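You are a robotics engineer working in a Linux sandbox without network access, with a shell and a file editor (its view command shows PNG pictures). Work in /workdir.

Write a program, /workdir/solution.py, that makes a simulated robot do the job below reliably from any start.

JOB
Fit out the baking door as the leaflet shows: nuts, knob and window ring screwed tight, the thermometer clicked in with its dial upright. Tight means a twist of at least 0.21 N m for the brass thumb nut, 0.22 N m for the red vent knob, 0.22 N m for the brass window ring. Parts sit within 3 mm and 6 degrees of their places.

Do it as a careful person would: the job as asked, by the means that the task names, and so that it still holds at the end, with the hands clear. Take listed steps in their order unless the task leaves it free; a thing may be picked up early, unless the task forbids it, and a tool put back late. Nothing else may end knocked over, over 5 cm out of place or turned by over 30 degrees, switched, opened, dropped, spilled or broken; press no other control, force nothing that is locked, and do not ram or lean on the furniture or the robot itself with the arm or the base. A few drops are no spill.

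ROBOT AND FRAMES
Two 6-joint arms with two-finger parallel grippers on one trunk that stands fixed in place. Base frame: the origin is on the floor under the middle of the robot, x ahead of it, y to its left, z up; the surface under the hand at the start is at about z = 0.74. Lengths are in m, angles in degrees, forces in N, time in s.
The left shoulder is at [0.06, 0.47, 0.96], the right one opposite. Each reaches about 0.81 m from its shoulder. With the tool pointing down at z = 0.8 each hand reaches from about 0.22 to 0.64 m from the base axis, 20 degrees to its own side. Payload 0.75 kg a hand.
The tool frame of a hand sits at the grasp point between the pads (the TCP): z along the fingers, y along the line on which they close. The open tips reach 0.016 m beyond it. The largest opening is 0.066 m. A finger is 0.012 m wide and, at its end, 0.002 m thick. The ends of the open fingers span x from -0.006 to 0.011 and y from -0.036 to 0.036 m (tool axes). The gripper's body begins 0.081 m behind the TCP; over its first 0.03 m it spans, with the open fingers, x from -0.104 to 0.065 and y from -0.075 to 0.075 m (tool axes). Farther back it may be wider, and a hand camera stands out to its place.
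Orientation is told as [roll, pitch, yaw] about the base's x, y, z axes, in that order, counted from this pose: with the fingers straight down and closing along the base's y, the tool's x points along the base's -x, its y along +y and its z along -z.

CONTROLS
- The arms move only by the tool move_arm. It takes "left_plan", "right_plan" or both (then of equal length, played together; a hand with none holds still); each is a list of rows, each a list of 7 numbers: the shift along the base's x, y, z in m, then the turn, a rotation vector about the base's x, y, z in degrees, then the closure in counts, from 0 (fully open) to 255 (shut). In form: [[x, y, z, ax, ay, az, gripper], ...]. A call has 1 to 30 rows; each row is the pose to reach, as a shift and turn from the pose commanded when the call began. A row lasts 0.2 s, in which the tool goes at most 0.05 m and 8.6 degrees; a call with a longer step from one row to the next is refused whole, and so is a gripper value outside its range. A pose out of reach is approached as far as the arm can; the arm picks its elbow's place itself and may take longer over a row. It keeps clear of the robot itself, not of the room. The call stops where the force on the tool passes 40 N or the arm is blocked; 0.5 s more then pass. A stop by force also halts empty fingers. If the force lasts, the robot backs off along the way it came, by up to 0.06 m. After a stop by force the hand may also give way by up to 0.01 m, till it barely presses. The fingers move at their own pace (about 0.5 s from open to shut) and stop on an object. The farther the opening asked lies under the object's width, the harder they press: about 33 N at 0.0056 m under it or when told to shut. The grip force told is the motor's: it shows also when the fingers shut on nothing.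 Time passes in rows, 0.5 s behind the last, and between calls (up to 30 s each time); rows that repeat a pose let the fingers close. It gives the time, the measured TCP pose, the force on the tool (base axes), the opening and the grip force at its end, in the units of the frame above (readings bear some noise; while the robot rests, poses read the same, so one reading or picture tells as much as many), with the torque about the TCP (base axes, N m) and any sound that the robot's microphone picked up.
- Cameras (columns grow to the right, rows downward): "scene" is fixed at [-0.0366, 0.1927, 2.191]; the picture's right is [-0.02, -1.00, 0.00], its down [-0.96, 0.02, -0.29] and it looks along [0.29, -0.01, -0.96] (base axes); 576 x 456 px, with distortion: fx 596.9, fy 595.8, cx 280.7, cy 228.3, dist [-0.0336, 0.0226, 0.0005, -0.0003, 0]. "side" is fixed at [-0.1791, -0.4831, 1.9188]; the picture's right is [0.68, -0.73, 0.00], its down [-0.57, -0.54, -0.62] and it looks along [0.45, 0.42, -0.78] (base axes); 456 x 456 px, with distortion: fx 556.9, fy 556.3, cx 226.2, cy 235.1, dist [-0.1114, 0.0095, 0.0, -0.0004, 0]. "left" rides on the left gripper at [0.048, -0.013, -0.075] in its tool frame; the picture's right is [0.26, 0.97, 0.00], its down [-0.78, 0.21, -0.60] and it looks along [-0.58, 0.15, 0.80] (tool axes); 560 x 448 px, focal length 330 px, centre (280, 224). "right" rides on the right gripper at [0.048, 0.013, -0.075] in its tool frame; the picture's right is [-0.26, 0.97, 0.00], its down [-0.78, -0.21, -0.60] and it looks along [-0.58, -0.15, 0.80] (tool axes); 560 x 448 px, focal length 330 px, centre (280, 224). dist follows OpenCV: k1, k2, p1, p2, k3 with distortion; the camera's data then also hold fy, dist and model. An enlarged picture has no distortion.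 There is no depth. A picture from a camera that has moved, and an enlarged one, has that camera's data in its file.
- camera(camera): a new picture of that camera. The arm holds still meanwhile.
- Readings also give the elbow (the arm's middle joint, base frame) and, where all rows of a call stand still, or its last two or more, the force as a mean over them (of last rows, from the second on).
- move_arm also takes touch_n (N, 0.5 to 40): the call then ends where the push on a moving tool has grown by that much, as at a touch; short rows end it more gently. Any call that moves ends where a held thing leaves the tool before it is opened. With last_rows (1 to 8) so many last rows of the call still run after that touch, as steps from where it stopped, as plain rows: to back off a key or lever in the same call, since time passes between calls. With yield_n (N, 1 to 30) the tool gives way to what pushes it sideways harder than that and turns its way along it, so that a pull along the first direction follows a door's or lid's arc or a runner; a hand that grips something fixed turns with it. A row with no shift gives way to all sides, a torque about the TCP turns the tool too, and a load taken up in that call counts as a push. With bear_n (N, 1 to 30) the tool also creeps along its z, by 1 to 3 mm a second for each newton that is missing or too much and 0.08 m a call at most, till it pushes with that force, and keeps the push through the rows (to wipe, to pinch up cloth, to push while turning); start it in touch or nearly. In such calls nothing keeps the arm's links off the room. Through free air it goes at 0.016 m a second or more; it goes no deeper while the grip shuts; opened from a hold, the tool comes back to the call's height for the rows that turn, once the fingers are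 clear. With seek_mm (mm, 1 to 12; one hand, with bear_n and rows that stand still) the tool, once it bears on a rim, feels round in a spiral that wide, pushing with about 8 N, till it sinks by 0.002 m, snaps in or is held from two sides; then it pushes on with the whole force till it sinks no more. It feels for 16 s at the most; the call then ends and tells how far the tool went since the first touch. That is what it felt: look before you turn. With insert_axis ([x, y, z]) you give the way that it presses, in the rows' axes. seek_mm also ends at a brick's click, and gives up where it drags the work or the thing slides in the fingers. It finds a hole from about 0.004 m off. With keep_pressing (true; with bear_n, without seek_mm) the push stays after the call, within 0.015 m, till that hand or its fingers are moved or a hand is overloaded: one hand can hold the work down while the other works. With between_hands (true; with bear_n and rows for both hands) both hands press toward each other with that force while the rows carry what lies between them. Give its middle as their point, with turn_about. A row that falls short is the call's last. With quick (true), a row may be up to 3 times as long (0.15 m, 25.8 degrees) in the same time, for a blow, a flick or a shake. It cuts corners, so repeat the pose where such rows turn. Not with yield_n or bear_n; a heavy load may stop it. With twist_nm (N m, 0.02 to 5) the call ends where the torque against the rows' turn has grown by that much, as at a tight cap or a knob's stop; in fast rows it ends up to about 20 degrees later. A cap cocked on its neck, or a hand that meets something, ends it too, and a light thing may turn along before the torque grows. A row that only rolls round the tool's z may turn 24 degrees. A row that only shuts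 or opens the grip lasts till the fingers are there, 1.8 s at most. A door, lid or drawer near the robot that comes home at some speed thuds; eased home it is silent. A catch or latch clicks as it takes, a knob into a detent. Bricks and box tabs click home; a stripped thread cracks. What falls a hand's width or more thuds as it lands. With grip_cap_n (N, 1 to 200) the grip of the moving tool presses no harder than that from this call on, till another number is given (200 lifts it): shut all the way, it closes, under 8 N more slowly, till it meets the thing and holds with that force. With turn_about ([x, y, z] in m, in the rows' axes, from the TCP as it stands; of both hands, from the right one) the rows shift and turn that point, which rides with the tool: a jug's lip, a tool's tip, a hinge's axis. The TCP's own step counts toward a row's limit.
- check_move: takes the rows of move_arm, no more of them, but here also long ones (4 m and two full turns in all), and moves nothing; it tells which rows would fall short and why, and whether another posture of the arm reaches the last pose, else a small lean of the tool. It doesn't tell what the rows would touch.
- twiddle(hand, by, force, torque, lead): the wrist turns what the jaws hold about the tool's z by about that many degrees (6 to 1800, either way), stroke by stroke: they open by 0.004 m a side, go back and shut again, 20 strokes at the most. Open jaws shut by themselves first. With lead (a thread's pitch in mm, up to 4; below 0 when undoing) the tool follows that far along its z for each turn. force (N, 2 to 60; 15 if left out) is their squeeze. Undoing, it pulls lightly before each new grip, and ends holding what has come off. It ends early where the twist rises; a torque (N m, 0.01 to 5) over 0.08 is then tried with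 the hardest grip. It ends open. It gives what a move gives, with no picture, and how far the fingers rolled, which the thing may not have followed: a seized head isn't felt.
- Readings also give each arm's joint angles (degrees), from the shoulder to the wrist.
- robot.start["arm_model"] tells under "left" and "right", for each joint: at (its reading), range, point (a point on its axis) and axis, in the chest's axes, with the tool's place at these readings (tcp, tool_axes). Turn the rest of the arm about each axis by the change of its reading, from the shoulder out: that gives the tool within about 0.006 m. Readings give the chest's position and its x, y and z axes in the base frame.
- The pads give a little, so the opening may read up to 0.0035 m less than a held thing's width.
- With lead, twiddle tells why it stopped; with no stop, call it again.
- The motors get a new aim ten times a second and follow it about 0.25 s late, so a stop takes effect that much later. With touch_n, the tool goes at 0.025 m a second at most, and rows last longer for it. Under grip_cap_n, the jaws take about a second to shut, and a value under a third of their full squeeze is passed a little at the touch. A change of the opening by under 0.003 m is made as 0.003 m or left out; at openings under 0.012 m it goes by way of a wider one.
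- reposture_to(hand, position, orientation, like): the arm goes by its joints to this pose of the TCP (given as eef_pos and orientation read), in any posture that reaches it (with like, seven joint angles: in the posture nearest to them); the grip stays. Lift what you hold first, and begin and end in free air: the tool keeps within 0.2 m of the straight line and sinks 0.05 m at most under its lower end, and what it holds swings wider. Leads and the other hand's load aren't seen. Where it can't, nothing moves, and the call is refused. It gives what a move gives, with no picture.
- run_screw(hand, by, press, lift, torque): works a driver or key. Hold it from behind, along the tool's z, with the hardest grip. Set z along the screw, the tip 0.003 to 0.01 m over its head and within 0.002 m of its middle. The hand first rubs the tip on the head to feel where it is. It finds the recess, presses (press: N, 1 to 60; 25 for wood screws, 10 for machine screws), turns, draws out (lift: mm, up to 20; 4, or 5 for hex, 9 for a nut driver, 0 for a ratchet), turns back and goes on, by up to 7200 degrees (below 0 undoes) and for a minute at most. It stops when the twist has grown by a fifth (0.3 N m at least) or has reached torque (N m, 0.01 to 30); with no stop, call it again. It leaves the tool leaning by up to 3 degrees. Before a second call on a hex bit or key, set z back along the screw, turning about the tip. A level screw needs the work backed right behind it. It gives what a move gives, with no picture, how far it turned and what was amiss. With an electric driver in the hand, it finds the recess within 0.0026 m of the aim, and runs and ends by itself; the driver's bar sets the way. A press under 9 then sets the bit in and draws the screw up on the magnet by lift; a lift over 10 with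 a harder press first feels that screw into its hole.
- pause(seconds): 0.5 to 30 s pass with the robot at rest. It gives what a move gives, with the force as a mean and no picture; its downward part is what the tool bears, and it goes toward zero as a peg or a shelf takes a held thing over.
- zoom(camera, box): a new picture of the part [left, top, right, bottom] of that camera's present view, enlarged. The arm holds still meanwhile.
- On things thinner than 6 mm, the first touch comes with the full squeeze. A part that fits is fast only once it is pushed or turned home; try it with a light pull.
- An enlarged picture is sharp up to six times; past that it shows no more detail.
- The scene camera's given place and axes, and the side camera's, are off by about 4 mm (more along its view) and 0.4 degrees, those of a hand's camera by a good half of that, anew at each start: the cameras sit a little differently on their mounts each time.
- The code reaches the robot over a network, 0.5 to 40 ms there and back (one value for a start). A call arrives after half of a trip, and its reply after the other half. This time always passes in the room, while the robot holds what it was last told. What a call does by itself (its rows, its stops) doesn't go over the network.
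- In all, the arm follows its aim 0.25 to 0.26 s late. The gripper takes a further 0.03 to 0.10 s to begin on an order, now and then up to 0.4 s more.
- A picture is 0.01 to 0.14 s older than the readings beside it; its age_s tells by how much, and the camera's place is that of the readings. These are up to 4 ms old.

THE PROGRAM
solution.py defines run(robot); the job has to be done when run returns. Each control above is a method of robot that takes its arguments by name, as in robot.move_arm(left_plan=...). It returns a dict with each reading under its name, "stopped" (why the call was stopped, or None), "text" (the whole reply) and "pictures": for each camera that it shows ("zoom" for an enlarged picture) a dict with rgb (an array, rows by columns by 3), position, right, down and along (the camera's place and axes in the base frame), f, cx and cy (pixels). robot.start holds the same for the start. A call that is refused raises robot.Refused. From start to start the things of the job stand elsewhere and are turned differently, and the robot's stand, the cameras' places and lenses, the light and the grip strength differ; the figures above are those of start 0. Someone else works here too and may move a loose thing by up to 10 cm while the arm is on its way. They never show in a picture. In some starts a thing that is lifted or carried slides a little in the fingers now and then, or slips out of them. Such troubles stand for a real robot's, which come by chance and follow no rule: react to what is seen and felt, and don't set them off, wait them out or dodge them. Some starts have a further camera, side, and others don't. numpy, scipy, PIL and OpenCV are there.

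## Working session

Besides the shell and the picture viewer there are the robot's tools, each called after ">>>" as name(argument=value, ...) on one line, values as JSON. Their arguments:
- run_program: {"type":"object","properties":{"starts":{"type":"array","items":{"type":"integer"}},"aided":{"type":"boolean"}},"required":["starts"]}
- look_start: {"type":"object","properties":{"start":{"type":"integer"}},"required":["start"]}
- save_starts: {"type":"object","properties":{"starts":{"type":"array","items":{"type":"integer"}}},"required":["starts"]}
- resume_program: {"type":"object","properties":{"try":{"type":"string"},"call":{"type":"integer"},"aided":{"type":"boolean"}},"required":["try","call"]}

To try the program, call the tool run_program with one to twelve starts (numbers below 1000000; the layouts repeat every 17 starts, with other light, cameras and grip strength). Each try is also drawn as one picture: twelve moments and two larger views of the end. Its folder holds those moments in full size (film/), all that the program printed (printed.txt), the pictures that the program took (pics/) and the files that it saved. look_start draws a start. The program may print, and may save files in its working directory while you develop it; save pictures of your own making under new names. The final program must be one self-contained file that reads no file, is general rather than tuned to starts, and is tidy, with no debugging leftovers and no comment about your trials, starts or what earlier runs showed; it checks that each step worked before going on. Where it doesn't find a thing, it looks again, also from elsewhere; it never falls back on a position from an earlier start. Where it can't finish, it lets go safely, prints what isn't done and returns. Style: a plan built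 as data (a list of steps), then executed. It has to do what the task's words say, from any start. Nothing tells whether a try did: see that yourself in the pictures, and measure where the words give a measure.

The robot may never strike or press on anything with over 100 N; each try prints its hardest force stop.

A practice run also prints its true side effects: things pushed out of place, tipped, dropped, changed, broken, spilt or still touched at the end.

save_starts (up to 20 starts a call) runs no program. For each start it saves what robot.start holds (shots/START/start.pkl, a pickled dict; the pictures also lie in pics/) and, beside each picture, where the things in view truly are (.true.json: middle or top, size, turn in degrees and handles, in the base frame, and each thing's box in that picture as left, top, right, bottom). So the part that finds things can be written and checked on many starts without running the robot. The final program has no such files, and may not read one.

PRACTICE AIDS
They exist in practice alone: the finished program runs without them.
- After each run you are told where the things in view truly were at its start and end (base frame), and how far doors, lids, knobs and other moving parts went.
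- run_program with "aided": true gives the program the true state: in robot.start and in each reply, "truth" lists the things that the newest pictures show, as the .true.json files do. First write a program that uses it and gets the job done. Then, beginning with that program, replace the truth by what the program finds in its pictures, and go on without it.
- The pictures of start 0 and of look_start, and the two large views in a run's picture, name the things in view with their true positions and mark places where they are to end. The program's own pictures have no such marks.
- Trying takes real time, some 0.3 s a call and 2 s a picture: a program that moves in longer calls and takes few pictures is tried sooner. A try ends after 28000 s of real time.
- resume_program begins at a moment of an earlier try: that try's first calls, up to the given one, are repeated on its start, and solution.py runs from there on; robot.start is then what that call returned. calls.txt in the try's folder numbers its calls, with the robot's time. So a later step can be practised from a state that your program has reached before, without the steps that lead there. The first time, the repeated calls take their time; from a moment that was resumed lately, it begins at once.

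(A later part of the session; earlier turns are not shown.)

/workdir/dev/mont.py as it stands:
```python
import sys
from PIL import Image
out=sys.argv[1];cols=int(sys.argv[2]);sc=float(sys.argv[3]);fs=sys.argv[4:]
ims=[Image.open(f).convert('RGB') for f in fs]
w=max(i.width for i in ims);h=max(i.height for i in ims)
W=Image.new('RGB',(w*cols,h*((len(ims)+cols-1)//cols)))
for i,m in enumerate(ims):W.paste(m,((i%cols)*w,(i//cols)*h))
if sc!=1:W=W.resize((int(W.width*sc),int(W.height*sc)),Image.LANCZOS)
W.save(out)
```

>>> run_program(starts=[0,2,7,12], aided=true)

```text
start 0: the program ran to its end; ended at 66 s after 71 calls; force stops 0; side effects: none; picture: runs/004_start0/film.png
truly, at the start (base frame, m): long ceramic spacer middle [0.608, 0.334, 0.758], turned 108.0 degrees; long ceramic spacer middle [0.339, 0.422, 0.758], turned -89.0 degrees; wooden handle bar middle [0.468, 0.562, 0.751], turned -90.0 degrees; steel vent disc middle [0.297, -0.085, 0.749], turned -71.0 degrees; short brass collar middle [0.409, -0.129, 0.748], turned -66.0 degrees; round sight glass middle [0.608, 0.2, 0.746], turned 107.0 degrees; stepped ceramic bush middle [0.367, -0.202, 0.754], turned -124.0 degrees; brass thumb nut middle [0.274, 0.436, 0.748], turned 132.0 degrees; brass thumb nut middle [0.563, 0.534, 0.748], turned 62.0 degrees; red vent knob middle [0.586, -0.221, 0.75], turned 122.0 degrees; brass window ring middle [0.438, -0.053, 0.752], turned 103.0 degrees; oven thermometer middle [0.332, 0.56, 0.756], turned 158.0 degrees; baking door middle [0.395, 0.19, 0.791], turned -90.0 degrees
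truly, at the end (base frame, m): long ceramic spacer middle [0.608, 0.334, 0.758], turned 108.0 degrees; long ceramic spacer middle [0.339, 0.422, 0.758], turned -89.0 degrees; wooden handle bar middle [0.468, 0.562, 0.751], turned -90.0 degrees; steel vent disc middle [0.297, -0.085, 0.749], turned -71.0 degrees; short brass collar middle [0.409, -0.129, 0.748], turned -66.0 degrees; round sight glass middle [0.608, 0.2, 0.746], turned 107.0 degrees; stepped ceramic bush middle [0.367, -0.202, 0.754], turned -124.0 degrees; brass thumb nut middle [0.274, 0.436, 0.748], turned 132.0 degrees; brass thumb nut middle [0.563, 0.534, 0.748], turned 62.0 degrees; red vent knob middle [0.586, -0.221, 0.75], turned 122.0 degrees; brass window ring middle [0.438, -0.053, 0.752], turned 103.0 degrees; oven thermometer middle [0.332, 0.56, 0.756], turned 158.0 degrees; red sealing ring middle [0.35, -0.88, 0.755], turned -90.0 degrees; orange filter pack middle [0.491, -0.815, 0.747], turned -90.0 degrees; orange filter pack middle [0.485, -0.89, 0.747], turned -90.0 degrees
6.9, 0.0, 51.2, 13.9, 121.7, -98.1] None 0.066 
right go [ 0.3498 -0.1272  0.9269] err [-3.  -6.2  4.6] [-0.1  1.6  0.2] [-5.9, -5.6, 0.5] [38.8, 10.4, 0.0, 107.4, 33.0, 49.2, -71.5] None 0.066 
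right go [ 0.3283 -0.0264  0.9579] err [ 0.2 -4.8  4.3] [0.5 0.8 0.2] [-6.4, -9.5, -3.2] [56.8, 22.5, 0.0, 78.9, 4.8, 64.1, -15.2] None 0.066 
right go [ 0.225  -0.1153  0.9362] err [ 1.7 -4.7 -4.9] [-0.8  1.2  0.3] [4.8, 7.3, -1.1] [62.4, -4.4, 0.0, 126.0, 8.3, 30.1, -13.2] None 0.066 
right go [0.3648 0.0285 0.9228] err [-1.2 -0.7  1.5] [0.3 1.1 0. ] [-9.7, -12.1, -1.7] [56.3, 39.9, 0.0, 56.8, 7.2, 70.0, -24.2] None 0.066 
right go [ 0.3151 -0.0789  0.9615] err [  1.1  -0.7 -10.3] [-1.2  2.2  0. ] [6.6, 9.3, 1.0] [53.0, 16.5, 0.0, 90.1, 9.8, 63.2, -35.4] None 0.066 
right go [ 0.1271 -0.1703  0.9582] err [ 2.3 -0.3  0.7] [-0.3  0.5  0.2] [1.8, 7.7, 0.6] [84.7, -21.8, 0.0, 137.0, -19.2, 39.2, 37.5] None 0.066 
right go [ 0.2475 -0.2442  0.9804] err [-3.1 -4.1  3.4] [0.8 0.7 0.4] [-4.8, -2.8, -3.2] [36.6, -26.0, 0.0, 135.5, 26.5, 50.0, -54.1] None 0.066 
right go [ 0.43   -0.0123  0.9559] err [-1.1 -0.2 -0.4] [ 0.1  1.6 -0.2] [-12.8, -14.5, -3.6] [47.1, 45.0, 0.0, 41.6, 11.9, 84.0, -45.7] None 0.066 
right go [ 0.2322 -0.0848  0.9061] err [ 1.  -1.5 -4.8] [-0.9  1.2  0.6] [5.2, 8.2, -1.7] [65.0, 4.6, 0.0, 121.7, 3.7, 25.1, -4.7] None 0.066 
right go [0.2395 0.0483 0.9715] err [ 1.1 -2.1  1.9] [ 0.5 -0.1 -0.1] [-5.9, -18.0, -5.5] [70.7, 42.6, 0.0, 41.2, 0.0, 95.8, 32.2] None 0.066 
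right go [ 0.3119 -0.2237  0.9489] err [0.5 4.8 2.6] [0.  1.5 0.3] [7.2, 4.9, -1.7] [33.0, -8.1, 0.0, 126.0, 30.9, 45.5, -63.5] None 0.066 
right go [ 0.0983 -0.0221  0.9485] err [ 1.4 -1.5 -0.2] [ 0.3 -0.   0.7] [2.1, -8.7, -1.7] [95.5, 9.9, 0.0, 104.6, -31.6, 51.6, 72.3] None 0.066 
right go [ 0.125  -0.093   0.9634] err [-2.1  0.1 -3.7] [-0.6 -0.2  0.1] [-2.0, 8.6, 0.9] [91.6, -3.9, 0.0, 119.7, -29.9, 47.5, 64.0] None 0.066 
right go [0.348 0.011 0.966] err [-0.5 -2.2 -0.7] [0.2 1.1 0.2] [-7.6, -12.5, -3.9] [57.0, 32.5, 0.0, 61.8, 6.0, 72.0, -19.6] None 0.066 
right go [0.1595 0.0111 0.989 ] err [ -0.9   0.8 -13.3] [-0.7  0.2  0.2] [2.4, 12.1, -0.6] [82.8, 20.8, 0.0, 78.9, -11.4, 71.2, 49.9] None 0.066 
right go [ 0.0451 -0.1892  0.9841] err [-1.8  2.4  0.2] [0.3 0.  0.4] [-1.6, 7.2, 0.4] [111.5, -22.6, 0.0, 132.6, -31.1, 58.5, 75.5] None 0.066 
right go [ 0.3  -0.62  1.02] err [-0.9  3.1  6.1] [ 1.4 -0.7  0.4] [-4.7, 4.5, -4.7] [-32.6, -14.3, 0.0, 111.9, 1.5, 82.6, -33.2] None 0.066

start 2: the program ran to its end; ended at 88 s after 71 calls; force stops 0; side effects: none; picture: runs/004_start2/film.png
truly, at the start (base frame, m): long ceramic spacer middle [0.238, 0.305, 0.758], turned -58.0 degrees; long ceramic spacer middle [0.272, 0.477, 0.758], turned 20.0 degrees; wooden handle bar middle [0.532, 0.283, 0.751], turned 13.0 degrees; steel vent disc middle [0.326, -0.281, 0.749], turned 71.0 degrees; short brass collar middle [0.474, -0.384, 0.748], turned 152.0 degrees; round sight glass middle [0.579, -0.417, 0.746], turned 169.0 degrees; stepped ceramic bush middle [0.367, -0.414, 0.754], turned 152.0 degrees; brass thumb nut middle [0.419, 0.485, 0.748], turned 54.0 degrees; brass thumb nut middle [0.374, 0.294, 0.748], turned 63.0 degrees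; red vent knob middle [0.616, -0.114, 0.75], turned 154.0 degrees; brass window ring middle [0.455, -0.218, 0.752], turned 83.0 degrees; oven thermometer middle [0.453, 0.382, 0.767], turned -139.0 degrees; baking door middle [0.395, 0.04, 0.791], turned -90.0 degrees
truly, at the end (base frame, m): long ceramic spacer middle [0.238, 0.305, 0.758], turned -58.0 degrees; long ceramic spacer middle [0.272, 0.477, 0.758], turned 20.0 degrees; wooden handle bar middle [0.532, 0.283, 0.751], turned 13.0 degrees; steel vent disc middle [0.326, -0.281, 0.749], turned 71.0 degrees; short brass collar middle [0.474, -0.384, 0.748], turned 152.0 degrees; round sight glass middle [0.579, -0.417, 0.746], turned 169.0 degrees; stepped ceramic bush middle [0.367, -0.414, 0.754], turned 152.0 degrees; brass thumb nut middle [0.419, 0.485, 0.748], turned 54.0 degrees; brass thumb nut middle [0.374, 0.294, 0.748], turned 63.0 degrees; red vent knob middle [0.616, -0.114, 0.75], turned 154.0 degrees; brass window ring middle [0.455, -0.218, 0.752], turned 83.0 degrees; oven thermometer middle [0.453, 0.382, 0.767], turned -139.0 degrees
6, 1.3, 83.3, -33.1] None 0.066 
right go [ 0.0103 -0.1973  0.9814] err [ 0.5 -7.1  2.2] [ 0.1 -0.7  0. ] [4.3, -6.1, -2.1] [122.5, -18.4, 0.0, 129.5, -32.7, 69.5, 96.3] None 0.066 
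right go [0.2426 0.0544 0.9259] err [-4.6 -3.  -0.3] [-0.7 -1.1  0.4] [-6.9, -18.6, -4.1] [71.6, 44.3, 0.0, 47.2, -1.2, 88.8, 103.3] None 0.066 
right go [ 0.4084 -0.0596  0.9093] err [-3.2 -2.4 -4.4] [-0.9  2.1  0. ] [-10.0, -11.4, -2.7] [49.4, 41.7, 0.0, 55.9, 0.9, 84.4, -77.2] None 0.066 
right go [0.2947 0.0034 0.9324] err [ -1.6  -4.7 -20. ] [-1.9  0.8  0.1] [3.6, 8.0, -2.7] [63.6, 38.7, 0.0, 59.8, -0.1, 83.6, 49.4] None 0.066 
right go [ 0.3192 -0.1648  0.9715] err [-0.9 -0.2 -5.8] [-0.7  1.9 -0.1] [7.5, 8.8, 1.0] [49.2, 11.0, 0.0, 94.0, 1.0, 76.8, -34.6] None 0.066 
right go [ 0.3831 -0.1878  0.9706] err [-0.1 -1.7 -7.9] [-0.3  2.2  0.4] [9.5, 7.7, 1.8] [35.7, 9.8, 0.0, 97.5, 12.8, 64.5, -49.3] None 0.066 
right go [ 0.4307 -0.1106  0.9399] err [-2.8 -2.7 -0.2] [ 0.4  1.5 -0.3] [-11.1, -11.1, -3.8] [43.6, 34.1, 0.0, 62.8, 1.3, 84.0, -46.7] None 0.066 
right go [ 0.2607 -0.3675  0.9871] err [-0.2 -0.8  6. ] [0.7 1.1 0.3] [7.6, 2.6, 2.2] [2.4, -35.1, 0.0, 139.3, 30.5, 66.8, -75.6] None 0.066 
right go [ 0.2376 -0.044   0.9459] err [ 1.6 -2.8  2.3] [ 0.3 -0.1  0.2] [-4.9, -12.4, -2.8] [67.0, 21.8, 0.0, 81.4, 0.1, 76.6, 34.6] None 0.066 
right go [ 0.2608 -0.2041  0.9747] err [-1.   0.6 -0. ] [-0.4  1.  -0. ] [4.7, 7.9, 2.3] [53.5, -11.1, 0.0, 120.0, -0.7, 57.0, 4.8] None 0.066 
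right go [-0.047  -0.1604  0.9895] err [ 2.2 -3.8  1.7] [ 0.2 -0.5  0.2] [6.6, -6.0, -4.0] [126.9, -3.4, 0.0, 112.7, -30.6, 78.3, 108.1] None 0.066 
right go [ 0.2175 -0.0853  0.9507] err [-0.1 -4.6 -1. ] [ 0.3 -0.1 -0. ] [-3.5, -9.3, -2.3] [72.4, 6.2, 0.0, 105.2, -11.9, 57.8, 47.8] None 0.066 
right go [0.2797 0.0053 0.956 ] err [-2.4 -2.9 -1.8] [ 0.1 -0.5  0.3] [-7.4, -15.8, -3.5] [65.4, 34.7, 0.0, 58.9, -0.3, 86.1, 55.7] None 0.066 
right go [ 0.3253 -0.2846  0.9049] err [ 0.4  1.  -0.5] [0.2 1.3 0.6] [8.3, 4.3, -2.5] [22.5, -8.7, 0.0, 137.3, 37.3, 35.7, -71.0] None 0.066 
right go [ 0.3072 -0.1365  0.9654] err [-2.3 -4.4  1.8] [0.7 0.5 0.2] [-5.3, -8.1, -3.4] [52.3, 2.8, 0.0, 106.0, 2.5, 56.1, -6.1] None 0.066 
right go [ 0.3957 -0.0169  0.9029] err [-1.3 -3.2 -0.5] [-0.4  1.8 -0.4] [-12.5, -16.4, -4.1] [53.0, 49.0, 0.0, 42.8, 1.2, 89.5, -68.2] None 0.066 
right go [ 0.3  -0.62  1.02] err [-3.5  1.7  0.7] [ 1.  -0.3  0.1] [-6.1, 4.1, -5.2] [-32.8, -14.3, 0.0, 113.0, 1.0, 81.7, -33.1] None 0.066

start 7: the program ran to its end; ended at 76 s after 71 calls; force stops 0; side effects: none; picture: runs/004_start7/film.png
truly, at the start (base frame, m): long ceramic spacer middle [0.247, 0.277, 0.758], turned 31.0 degrees; long ceramic spacer middle [0.393, 0.249, 0.758], turned -92.0 degrees; wooden handle bar middle [0.602, 0.335, 0.751], turned 168.0 degrees; steel vent disc middle [0.6, -0.323, 0.749], turned -100.0 degrees; short brass collar middle [0.23, -0.478, 0.748], turned -135.0 degrees; round sight glass middle [0.471, -0.308, 0.746], turned -123.0 degrees; stepped ceramic bush middle [0.62, -0.142, 0.754], turned 80.0 degrees; brass thumb nut middle [0.297, 0.239, 0.748], turned -164.0 degrees; brass thumb nut middle [0.544, 0.412, 0.748], turned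 -24.0 degrees; red vent knob middle [0.463, -0.469, 0.75], turned 68.0 degrees; brass window ring middle [0.375, -0.265, 0.752], turned 172.0 degrees; oven thermometer middle [0.382, 0.319, 0.767], turned 96.0 degrees; baking door middle [0.395, -0.01, 0.791], turned -90.0 degrees; leaflet middle [0.758, -0.033, 0.873], turned -90.0 degrees
truly, at the end (base frame, m): long ceramic spacer middle [0.247, 0.277, 0.758], turned 31.0 degrees; long ceramic spacer middle [0.393, 0.249, 0.758], turned -92.0 degrees; wooden handle bar middle [0.602, 0.335, 0.751], turned 168.0 degrees; steel vent disc middle [0.6, -0.323, 0.749], turned -100.0 degrees; short brass collar middle [0.23, -0.478, 0.748], turned -135.0 degrees; round sight glass middle [0.471, -0.308, 0.746], turned -123.0 degrees; stepped ceramic bush middle [0.62, -0.142, 0.754], turned 80.0 degrees; brass thumb nut middle [0.297, 0.239, 0.748], turned -164.0 degrees; brass thumb nut middle [0.544, 0.412, 0.748], turned -24.0 degrees; red vent knob middle [0.463, -0.469, 0.75], turned 68.0 degrees; brass window ring middle [0.375, -0.265, 0.752], turned 172.0 degrees; oven thermometer middle [0.382, 0.319, 0.767], turned 96.0 degrees
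, 0.0, 111.2, 1.8, 83.6, -33.6] None 0.066 
right go [ 0.244  -0.4615  0.9851] err [ 0.5 -2.8  3.6] [ 0.9  0.7 -0.1] [5.2, -5.2, 1.3] [-31.0, -33.7, 0.0, 139.5, 30.4, 81.0, -104.0] None 0.066 
right go [ 0.3685 -0.1343  0.9786] err [-1.3 -2.9 -0.3] [ 0.6  1.  -0.1] [-7.9, -8.8, -3.2] [46.8, 19.7, 0.0, 78.9, 1.1, 81.7, -29.4] None 0.066 
right go [ 0.3496 -0.0958  0.9425] err [-0.5 -3.8  0.1] [0.3 0.5 0.1] [-4.0, -5.7, 0.3] [51.8, 24.3, 0.0, 78.5, 0.6, 77.3, -2.0] None 0.066 
right go [ 0.3602 -0.1934  0.9092] err [-2.3 -1.5 -8.1] [-0.6  1.6  0.3] [7.4, 7.6, -0.3] [39.6, 8.8, 0.0, 111.7, 8.7, 47.7, -28.5] None 0.066 
right go [ 0.289  -0.1001  0.9364] err [-2.2 -3.4 -0.3] [0.7 0.3 0.2] [-4.9, -8.4, -2.4] [58.0, 17.0, 0.0, 91.1, 0.7, 71.5, 9.0] None 0.066 
right go [ 0.3702 -0.1111  0.9179] err [-3.  -2.3 -0.9] [0.  1.3 0.1] [-8.6, -9.2, -2.4] [48.9, 26.3, 0.0, 80.4, 1.0, 74.2, -53.7] None 0.066 
right go [ 0.2419 -0.0174  0.9361] err [-0.2 -3.1  0.2] [-0.1 -0.6  0. ] [-4.1, -12.6, -1.7] [68.2, 27.4, 0.0, 74.7, -0.6, 77.7, 72.0] None 0.066 
right go [ 0.3129 -0.4906  0.9603] err [-3.4  1.4  1.2] [1.2 1.1 0.3] [-6.1, 4.3, -2.7] [-26.7, -10.8, 0.0, 127.2, 29.1, 78.3, -120.2] None 0.066 
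right go [ 0.1453 -0.1679  0.9754] err [-0.5 -3.8  1.7] [ 0.2 -0.1  0.3] [0.3, -7.8, -4.7] [80.5, -14.2, 0.0, 122.7, -11.5, 60.4, 46.5] None 0.066 
right go [ 0.4164 -0.2313  0.9029] err [-4.2 -1.5  0.8] [0.4 1.1 0.2] [-9.4, -3.9, -1.4] [27.9, 13.9, 0.0, 104.0, 15.8, 55.2, -62.9] None 0.066 
right go [ 0.3317 -0.1984  0.9371] err [ 0.5 -1.8 -6. ] [-0.1  1.4  0.3] [7.0, 5.3, 0.9] [42.2, 1.7, 0.0, 114.7, 6.4, 50.5, -19.6] None 0.066 
right go [ 0.2491 -0.1729  0.9279] err [ 0.4 -0.2 -4.1] [-0.3  0.3  0.3] [4.6, 7.5, -1.0] [61.4, -2.8, 0.0, 121.8, -9.3, 48.6, 34.0] None 0.066 
right go [ 0.3524 -0.122   0.9097] err [-3.  -2.3 -0.5] [ 0.3  0.3 -0.1] [-7.4, -8.6, -1.3] [49.9, 22.5, 0.0, 88.1, 0.5, 69.4, 6.8] None 0.066 
right go [ 0.321  -0.2591  0.9833] err [ 1.   1.7 -3.2] [0.2 1.4 0.3] [7.2, 5.7, 0.7] [32.3, -8.0, 0.0, 115.9, 13.0, 63.2, -50.7] None 0.066 
right go [ 0.4107 -0.1672  0.9938] err [-1.9 -2.2 -0.6] [ 0.5  1.3 -0.3] [-9.0, -8.4, -3.8] [40.2, 21.2, 0.0, 73.7, 1.2, 85.8, -44.4] None 0.066 
right go [ 0.4115 -0.1565  0.9485] err [ 0.6 -1.9  4.2] [ 0.2  1.3 -0.2] [1.7, 1.2, 4.4] [41.1, 24.4, 0.0, 76.4, 1.0, 79.9, -76.5] None 0.066 
right go [ 0.3  -0.62  1.02] err [-1.7  2.5  1.2] [ 1.  -0.4  0.3] [-6.0, 4.8, -4.7] [-32.5, -14.1, 0.0, 112.7, 1.0, 81.7, -33.0] None 0.066

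start 12: the program ran to its end; ended at 81 s after 71 calls; force stops 0; side effects: none; picture: runs/004_start12/film.png
truly, at the start (base frame, m): long ceramic spacer middle [0.524, 0.333, 0.758], turned 46.0 degrees; long ceramic spacer middle [0.287, 0.603, 0.758], turned 157.0 degrees; wooden handle bar middle [0.466, 0.419, 0.751], turned 93.0 degrees; steel vent disc middle [0.296, -0.225, 0.749], turned -79.0 degrees; short brass collar middle [0.573, -0.159, 0.748], turned -29.0 degrees; round sight glass middle [0.249, -0.358, 0.746], turned -89.0 degrees; stepped ceramic bush middle [0.41, -0.37, 0.754], turned 56.0 degrees; brass thumb nut middle [0.351, 0.322, 0.748], turned 66.0 degrees; brass thumb nut middle [0.255, 0.312, 0.748], turned 88.0 degrees; red vent knob middle [0.467, -0.269, 0.75], turned 175.0 degrees; brass window ring middle [0.657, -0.092, 0.752], turned -59.0 degrees; oven thermometer middle [0.395, 0.511, 0.756], turned -48.0 degrees; baking door middle [0.395, 0.09, 0.791], turned -90.0 degrees
truly, at the end (base frame, m): long ceramic spacer middle [0.524, 0.333, 0.758], turned 46.0 degrees; long ceramic spacer middle [0.287, 0.603, 0.758], turned 157.0 degrees; wooden handle bar middle [0.466, 0.419, 0.751], turned 93.0 degrees; steel vent disc middle [0.296, -0.225, 0.749], turned -79.0 degrees; short brass collar middle [0.573, -0.159, 0.748], turned -29.0 degrees; round sight glass middle [0.249, -0.358, 0.746], turned -89.0 degrees; stepped ceramic bush middle [0.41, -0.37, 0.754], turned 56.0 degrees; brass thumb nut middle [0.351, 0.322, 0.748], turned 66.0 degrees; brass thumb nut middle [0.255, 0.312, 0.748], turned 88.0 degrees; red vent knob middle [0.467, -0.269, 0.75], turned 175.0 degrees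; brass window ring middle [0.657, -0.092, 0.752], turned -59.0 degrees; oven thermometer middle [0.395, 0.511, 0.756], turned -48.0 degrees; orange filter pack middle [0.491, -0.915, 0.747], turned -90.0 degrees
, -13.8, 0.0, 111.3, 1.6, 83.2, -33.4] None 0.066 
right go [-0.0357 -0.1543  0.9842] err [ 3.9 -4.3  3.3] [ 0.1 -0.4  0.2] [3.8, -5.6, -1.3] [124.5, -5.1, 0.0, 115.5, -31.7, 74.1, 102.7] None 0.066 
right go [ 0.4067 -0.0794  0.9629] err [-3.1  1.   0.4] [-0.2  1.5 -0.1] [-12.1, -12.2, -4.4] [48.3, 36.1, 0.0, 54.6, 1.0, 90.4, -51.5] None 0.066 
right go [0.2455 0.0496 0.9384] err [ 0.8 -2.6  0.7] [0.2 0.2 0.1] [-6.1, -18.2, -3.3] [70.1, 43.4, 0.0, 46.3, 0.3, 90.3, 42.1] None 0.066 
right go [ 0.3946 -0.0437  0.9146] err [-0.5 -0.9 -1.3] [-0.5  1.9  0. ] [-9.9, -12.3, -3.1] [51.5, 42.8, 0.0, 52.3, 1.1, 86.5, -63.2] None 0.066 
right go [ 0.4128 -0.0562  0.9041] err [-0.3 -0.3  0.5] [0.4 1.3 0.1] [-2.9, -3.4, 0.2] [49.1, 42.8, 0.0, 54.0, 1.2, 83.8, -33.9] None 0.066 
right go [ 0.3254 -0.2538  0.9436] err [-1.6  2.6 -2. ] [0.1 1.9 0.7] [7.8, 4.3, 0.2] [26.8, -9.0, 0.0, 129.1, 32.7, 45.0, -67.4] None 0.066 
right go [0.2631 0.023  0.9023] err [-1.3 -3.4 -0.2] [0.3 0.3 0.3] [-3.7, -11.5, -1.8] [70.0, 29.3, 0.0, 79.7, -7.6, 57.7, 30.2] None 0.066 
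right go [ 0.1609 -0.1102  0.9718] err [ 0.3  2.2 -3.1] [-0.6  0.3  0.3] [2.7, 8.8, -0.6] [79.5, -1.0, 0.0, 110.2, -11.2, 60.6, 46.3] None 0.066 
right go [0.3492 0.009  0.9174] err [-1.8 -2.3 -2.3] [0.2 0.9 0. ] [-11.1, -17.3, -3.8] [58.6, 46.3, 0.0, 45.5, 0.9, 88.5, -7.6] None 0.066 
right go [0.2856 0.0263 0.9127] err [  0.   -2.8 -17.1] [-1.5  0.7  0.3] [6.4, 13.7, -0.5] [68.8, 34.5, 0.0, 71.8, -10.1, 64.0, 41.9] None 0.066 
right go [ 0.2933 -0.0806  0.94  ] err [-1.5 -2.1 -7.2] [-0.8  1.2  0.2] [5.3, 9.1, -0.7] [59.5, 13.1, 0.0, 98.8, -1.2, 54.6, 6.6] None 0.066 
right go [0.2957 0.0052 0.9317] err [-0.9 -5.   1.5] [0.2 0.5 0.3] [-4.7, -11.1, -2.0] [65.5, 26.6, 0.0, 77.9, -6.1, 62.0, 26.0] None 0.066 
right go [ 0.3938 -0.1761  0.9448] err [ 0.2  2.  -8.2] [-0.4  2.2  0.4] [8.4, 8.0, -0.6] [36.1, 15.2, 0.0, 95.1, 13.8, 62.5, -54.8] None 0.066 
right go [0.2635 0.03   0.9252] err [-1.  -1.1  0. ] [ 0.1 -0.3  0.3] [-6.1, -15.6, -2.8] [68.0, 40.2, 0.0, 54.8, -0.2, 84.9, 47.4] None 0.066 
right go [ 0.3644 -0.0556  0.9617] err [ -0.9   1.3 -18.4] [-1.4  2.   0. ] [3.1, 5.0, -2.1] [53.5, 35.9, 0.0, 58.9, 0.8, 87.6, -24.5] None 0.066 
right go [ 0.3468 -0.2318  0.9973] err [ 3.   1.5 -0.5] [-0.4  2.1  0.2] [7.8, 5.6, 2.8] [33.0, -0.5, 0.0, 104.1, 13.3, 69.5, -55.2] None 0.066 
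right go [ 0.3  -0.62  1.02] err [-0.7  2.9  4.7] [ 1.1 -0.5  0.2] [-6.3, 4.5, -4.7] [-32.4, -14.2, 0.0, 112.1, 1.1, 82.3, -32.9] None 0.066
```

```bash
cd /workdir; ls -l --time-style=full-iso runs/004*/log.pkl; python3 dev/mont.py pics/m.png 2 1.3 runs/004_start2/pics/*zoom.png runs/004_start7/pics/*zoom.png
```

```text
-rw-r--r-- 1 agent agent 26431529 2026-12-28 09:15:15.545722190 +0000 runs/004_start0/log.pkl
-rw-r--r-- 1 agent agent 26428128 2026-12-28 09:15:35.961722894 +0000 runs/004_start12/log.pkl
-rw-r--r-- 1 agent agent 26427050 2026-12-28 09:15:59.009723688 +0000 runs/004_start2/log.pkl
-rw-r--r-- 1 agent agent 26428671 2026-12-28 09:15:31.573722742 +0000 runs/004_start7/log.pkl
```

View /workdir/pics/m.png

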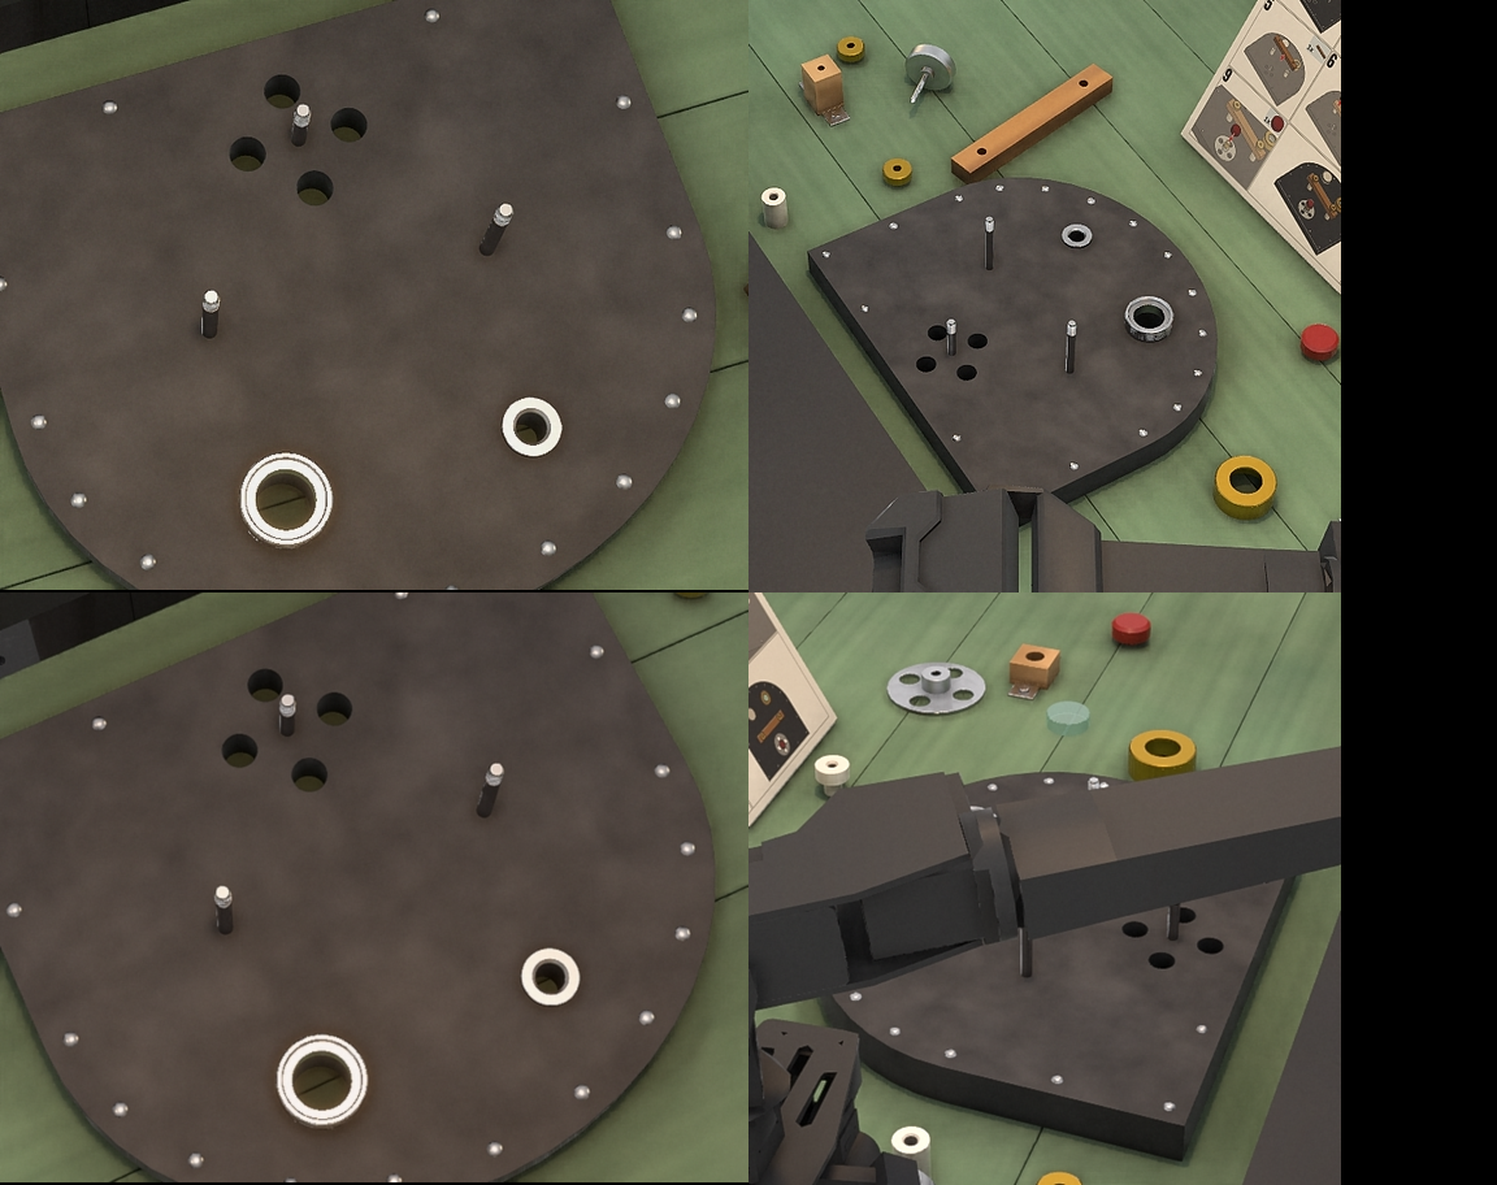

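```bash
cd /workdir; cat > dev/a1.py <<'E'
import json,cv2,numpy as np
np.set_printoptions(precision=4,suppress=True,linewidth=200)
im=cv2.imread('runs/003_start11/pics/020_zoom.png');c=json.load(open('runs/003_start11/pics/020_zoom.json'))
g=im.min(2)
n,l,st,ce=cv2.connectedComponentsWithStats((g>130).astype(np.uint8))
def back(u,z):
    d=np.array(c['along'])+(u[0]-c['cx'])/c['f']*np.array(c['right'])+(u[1]-c['cy'])/c['f']*np.array(c['down'])
    return np.array(c['position'])+d*(z-c['position'][2])/d[2]
P=np.array([back(ce[i],0.77) for i in range(1,n)])
for i in range(1,n):print(ce[i].round(1),st[i,2:],(P[i-1,:2]-[.495,.09])*1000)
for u in([64,36],[491,33],[283,407],[278,69],[246,102],[311,101],[279,133]):print((back(u,.77)[:2]-[.495,.09])*1000)
E
python3 dev/a1.py
```

```text
[382.   48.4] [ 9  7 42] [-158.5519   85.2394]
[476.2  47.4] [ 8  8 45] [-158.9791  166.993 ]
[173.6  49.8] [ 9  7 45] [-158.2855  -95.6362]
[80.1 50.9] [ 8  7 42] [-157.7661 -176.7391]
[280.9  91.4] [10 12 87] [-120.9211   -3.0347]
[478.7 133.9] [ 9  7 50] [-82.6576 166.6649]
[ 79.1 137.5] [ 9  8 51] [ -81.371  -176.9958]
[  9.1 163.4] [ 23  42 762] [ -59.058  -236.8451]
[377.1 187. ] [12 12 91] [-36.8654  78.2781]
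[191.1 188.9] [10 11 80] [-36.0727 -80.8691]
[187.  196.5] [1 2 2] [-29.5505 -84.3837]
[482.2 220.8] [ 8  9 51] [ -7.2454 167.232 ]
[ 79.2 224.1] [ 9  7 46] [  -6.2412 -176.3405]
[474.1 271.9] [ 9  8 55] [ 36.5024 158.9568]
[ 88.5 275.2] [ 9  9 53] [  37.4316 -168.0589]
[204.4 310.4] [  56   56 1453] [ 67.866  -69.9476]
[359.5 309.6] [ 36  36 707] [67.8558 61.1082]
[551.3 326.2] [ 31  30 611] [ 82.8022 222.6374]
[446.5 318.3] [ 9  9 56] [ 75.6314 134.4066]
[117.5 321.8] [ 9  8 50] [  77.0327 -143.3572]
[534.  324.5] [1 2 2] [ 81.2744 208.1202]
[402.5 356.1] [ 9  7 43] [107.2073  96.5009]
[162.5 358.6] [ 9  6 43] [ 108.1597 -105.3968]
[346.4 381. ] [ 8  8 50] [127.6886  48.9329]
[220.  381.8] [ 8  8 46] [127.7903 -57.1304]
[283.3 389.3] [ 9  7 51] [134.3487  -4.104 ]
[  0.7 415.3] [ 3 15 32] [ 154.6351 -240.6913]
[-171.1572 -190.872 ]
[-171.7964  180.2473]
[149.0264  -4.5325]
[-140.7615   -5.2717]
[-111.739   -33.2362]
[-112.3116   22.8754]
[-84.3552  -5.082 ]
```

```bash
cd /workdir; cat > dev/a2.py <<'E'
import sys;sys.path.insert(0,'dev')
from base0 import *
import cv2,glob
from scipy.optimize import least_squares
RIV=[(-146,s*171) for s in(1,-1)]+[(-146,s*90) for s in(1,-1)]+[(-70,s*171) for s in(1,-1)]+[(5+141*np.sin(a),171*np.cos(a)) for a in np.radians(np.arange(0,181,18))]
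RIV=np.c_[np.array(RIV)/1000,np.full(len(RIV),.771)]
def blobs(rgb):
    g=rgb.min(2).astype(np.float32)
    bg=cv2.morphologyEx(cv2.GaussianBlur(g,(0,0),1),cv2.MORPH_OPEN,np.ones((21,21)))
    m=((g>bg*1.5+20)).astype(np.uint8)
    n,l,st,ce=cv2.connectedComponentsWithStats(m);out=[]
    gr=(rgb[...,1].astype(int)-rgb[...,0])>8
    for i in range(1,n):
        x,y,w,h,a=st[i]
        if 6<a<330 and max(w,h)<2*min(w,h) and x>3 and y>3 and x+w<557 and y+h<445:
            s=(slice(y-3,y+h+3),slice(x-3,x+w+3))
            if gr[s].mean()<.15 and m[s].sum()<a*1.15:out.append(ce[i])
    return np.array(out)
def prj(C,R,f,P):
    d=(P-C)@R;return np.array([280,224])+f*d[:,:2]/d[:,2:],d[:,2]
res={}
for run in sorted(glob.glob('runs/004*')):
    LOG=pickle.load(open(run+'/log.pkl','rb'))
    D=np.array([t for t in LOG[0]['truth'] if t['name']=='baking door'][0]['centre']);D[2]=0
    P=RIV+D;res[run]=[]
    for e in LOG:
        if e['tag']!='door':continue
        p=e['pic'];B=blobs(p['rgb']);C=p['position'];R=np.c_[p['right'],p['down'],p['along']];R=Rot.from_matrix(R).as_matrix()
        best=(-1,)
        for wx in np.arange(-9,9.1,1):
          for wy in np.arange(-9,9.1,1):
            for wz in np.arange(-6,6.1,2):
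                R2=R@Rot.from_rotvec([wx,wy,wz],degrees=True).as_matrix()
                u,z=prj(C,R2,p['f'],P);d=np.linalg.norm(u[:,None]-B[None],axis=2).min(1)
                sc=np.exp(-d**2/2/49).sum()
                if sc>best[0]:best=(sc,R2)
        R2=best[1];C2=C.copy()
        for tol in(12,6,3,2.5):
            u,z=prj(C2,R2,p['f'],P);d=np.linalg.norm(u[:,None]-B[None],axis=2);j=d.argmin(1);ok=d.min(1)<tol
            if ok.sum()<4:break
            f=lambda x:(prj(C2+x[:3],R2@Rot.from_rotvec(x[3:]).as_matrix(),p['f'],P[ok])[0]-B[j[ok]]).ravel()
            s=least_squares(f,np.zeros(6),loss='soft_l1');C2=C2+s.x[:3];R2=R2@Rot.from_rotvec(s.x[3:]).as_matrix()
        print(run[-7:],e['h'],ok.sum(),len(B),np.sqrt((s.fun**2).mean()).round(2),((C2-C)*1e3).round(1),Rot.from_matrix(R2@R.T).as_rotvec(degrees=True).round(2))
        res[run].append(dict(e=e,C=C2,R=R2,n=ok.sum(),rms=np.sqrt((s.fun**2).mean()),idx=np.where(ok)[0],uv=B[j[ok]],D=D))
pickle.dump(res,open('dev/pnp.pkl','wb'))
E
python3 dev/a2.py > dev/a2.out; head -64 dev/a2.out
```

```text
Traceback (most recent call last):
  File "/workdir/dev/a2.py", line 24, in <module>
    D=np.array([t for t in LOG[0]['truth'] if t['name']=='baking door'][0]['centre']);D[2]=0
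               ~~~~~~~~~~~~~~~~~~~~~~~~~~~~~~~~~~~~~~~~~~~~~~~~~~~~~~~~^^^
IndexError: list index out of range
```

```bash
cd /workdir; sed -i "s/D=np.array(\[t for t in LOG\[0\]\['truth'\] if t\['name'\]=='baking door'\]\[0\]\['centre'\]);D\[2\]=0/D=np.array([t for t in json.load(open('shots\/%d\/pics\/000_scene.true.json'%(int(run.split('start')[1])%17)))['things'] if t['name']=='baking door'][0]['centre']);D[2]=0/; s/import cv2,glob/import cv2,glob,json/" dev/a2.py; python3 dev/a2.py > dev/a2.out; head -64 dev/a2.out
```

```text
_start0 left 12 24 0.23 [-3.6  4.4  3.5] [ 0.52 -0.51 -4.83]
_start0 left 9 16 0.18 [1.7 4.1 4.3] [ 1.23 -1.56 -4.79]
_start0 left 10 29 0.17 [-3.4  3.   4. ] [ 1.68 -0.78 -4.57]
_start0 left 10 28 0.2 [-4.9  4.   4.2] [ 1.57 -0.74 -4.89]
_start0 left 3 18 1.91 [ -8.1  35.1 -52.9] [-4.13 -5.07 -4.77]
_start0 left 2 7 1.91 [0. 0. 0.] [11.18  3.28  3.65]
_start0 left 3 5 1.91 [0. 0. 0.] [5.6  7.55 1.27]
_start0 left 3 2 1.91 [0. 0. 0.] [ 3.71 -3.34 -4.59]
_start0 left 5 10 0.16 [ 0.1 43.4  2.9] [-3.39 -0.39 -5.09]
_start0 left 2 4 0.16 [0. 0. 0.] [-4.86  8.04 -6.15]
_start0 left 3 10 1.12 [-11.7 -11.2   3.1] [ 1.9  -3.88 -1.91]
_start0 left 3 11 1.12 [0. 0. 0.] [ 1.46 -4.15 -5.45]
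_start0 left 3 11 1.12 [0. 0. 0.] [ 0.65 -2.79 -3.58]
_start0 left 3 11 1.12 [0. 0. 0.] [-3.06  0.5  -0.62]
_start0 left 9 22 0.32 [3.2 4.4 1.9] [-0.27 -2.35 -4.45]
_start0 left 9 20 0.53 [3.8 3.2 0.9] [-1.14 -1.95 -4.18]
_start0 right 12 33 0.2 [-2.8  3.1 -2.9] [-1.77  3.57 -4.96]
_start0 right 12 25 0.19 [ 0.6  4.5 -4.9] [-1.39  1.06 -6.22]
_start0 right 11 39 0.2 [ 1.7  3.1 -4.4] [-0.63  2.49 -5.2 ]
_start0 right 10 23 0.12 [ 0.1  3.6 -5.1] [-1.63  1.06 -6.31]
_start0 right 14 24 0.42 [ 0.3  3.6 -3.7] [-1.92  1.25 -6.1 ]
_start0 right 9 45 0.16 [ 5.   2.5 -4.7] [-0.06  1.31 -5.33]
_start0 right 9 37 0.19 [-0.3  3.8 -2.9] [-0.97  3.53 -4.93]
_start0 right 13 19 0.24 [-0.9  3.7 -3.2] [-2.24  1.56 -6.41]
_start0 right 12 40 0.21 [ 2.5  3.5 -5.3] [-0.51  2.31 -5.22]
_start0 right 12 28 0.25 [ 3.8  5.2 -8.5] [-1.83 -1.35 -6.86]
_start0 right 10 37 0.61 [ 3.4  6.3 -6.3] [-0.33  4.5  -4.92]
_start0 right 8 34 0.23 [ 7.8  4.7 -7.9] [ 1.44  0.12 -5.69]
_start0 right 8 40 0.15 [ 6.5  4.1 -5. ] [ 1.26  0.46 -5.85]
_start0 right 13 20 0.47 [-0.1  4.7 -4.2] [-1.72  0.89 -6.53]
_start0 right 11 34 0.18 [ 5.4  4.6 -9.4] [-0.14 -0.89 -6.45]
_start0 right 8 34 0.46 [  4.9   9.9 -17.3] [ 2.48 -0.16 -6.63]
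start12 left 11 24 0.24 [-3.  -3.4 -0.2] [-0.12 -1.01  2.01]
start12 left 15 26 0.21 [-0.9 -2.2  0.6] [ 0.55 -1.01  2.11]
start12 left 14 24 0.17 [-1.7 -2.3  1.5] [ 0.61 -1.25  1.99]
start12 left 9 16 0.19 [-2.  -3.2  0.3] [ 0.33 -1.28  1.97]
start12 left 13 22 0.2 [-2.3 -2.7  1.1] [ 0.44 -1.39  2.05]
start12 left 5 40 0.15 [ 2.4  3.5 -7.2] [-2.02 -0.08  0.46]
start12 left 9 14 0.25 [-2.6 -2.9  0.4] [ 0.27 -1.33  2.19]
start12 left 8 43 0.21 [-7.3 -5.   3.4] [-1.59  0.81  1.48]
start12 left 12 26 0.46 [-3.6 -4.  -0.5] [ 0.02 -1.24  2.11]
start12 left 8 18 0.16 [-2.5 -3.7 -0.5] [ 0.3  -1.25  2.11]
start12 left 7 40 0.82 [-2.5  4.7 -8.4] [-2.33  0.39  0.63]
start12 left 11 23 0.26 [-2.2 -2.6  0.7] [ 0.36 -1.25  2.07]
start12 left 9 18 0.22 [-1.6 -2.  -0. ] [ 0.16 -1.27  1.98]
start12 left 11 19 0.23 [-1.1 -2.8  1.6] [ 0.52 -1.21  1.77]
start12 left 13 39 0.14 [-1.9 -0.9  1. ] [ 0.74 -0.52  2.19]
start12 left 12 37 0.25 [-1.5 -1.1  1.9] [ 0.2  -0.47  2.02]
start12 right 7 20 0.1 [-6.9 -7.1 -0.4] [-1.14  0.77  1.27]
start12 right 14 23 0.17 [ 2.5 -4.1  2.2] [2.06 0.83 1.92]
start12 right 11 25 0.21 [-3.5 -5.9  4.2] [1.51 1.05 2.03]
start12 right 11 18 0.29 [ 4.  -2.4  2.1] [2.01 1.08 1.88]
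start12 right 11 14 0.18 [ 2.1 -4.5  2.9] [2.05 0.82 1.93]
start12 right 10 20 0.18 [ 3.1 -6.1  2.3] [ 1.49 -1.24  0.82]
start12 right 10 22 0.16 [-2.4 -6.1  2.8] [1.14 0.68 1.51]
start12 right 13 29 0.21 [-5.4 -4.2  1.9] [0.85 0.69 1.34]
start12 right 8 13 0.17 [ 0.5 -6.   2.8] [1.91 0.9  1.95]
start12 right 10 29 0.25 [-3.8 -5.4  3.4] [1.01 0.85 1.56]
start12 right 10 20 0.15 [-2.4 -4.5  3.1] [1.24 0.13 1.1 ]
start12 right 9 29 0.72 [ 1.4  5.4 20.6] [ 0.21  3.17 -0.08]
start12 right 15 22 0.14 [ 2.4 -4.5  2. ] [ 2.08 -0.28  1.13]
start12 right 11 23 0.25 [-3.7 -5.6  4.9] [1.59 1.13 1.89]
start12 right 10 19 0.22 [ 1.6 -4.3  3.5] [1.93 0.98 1.86]
start12 right 16 26 0.19 [ 3.1 -3.7  1.8] [ 1.96 -0.24  1.54]
```

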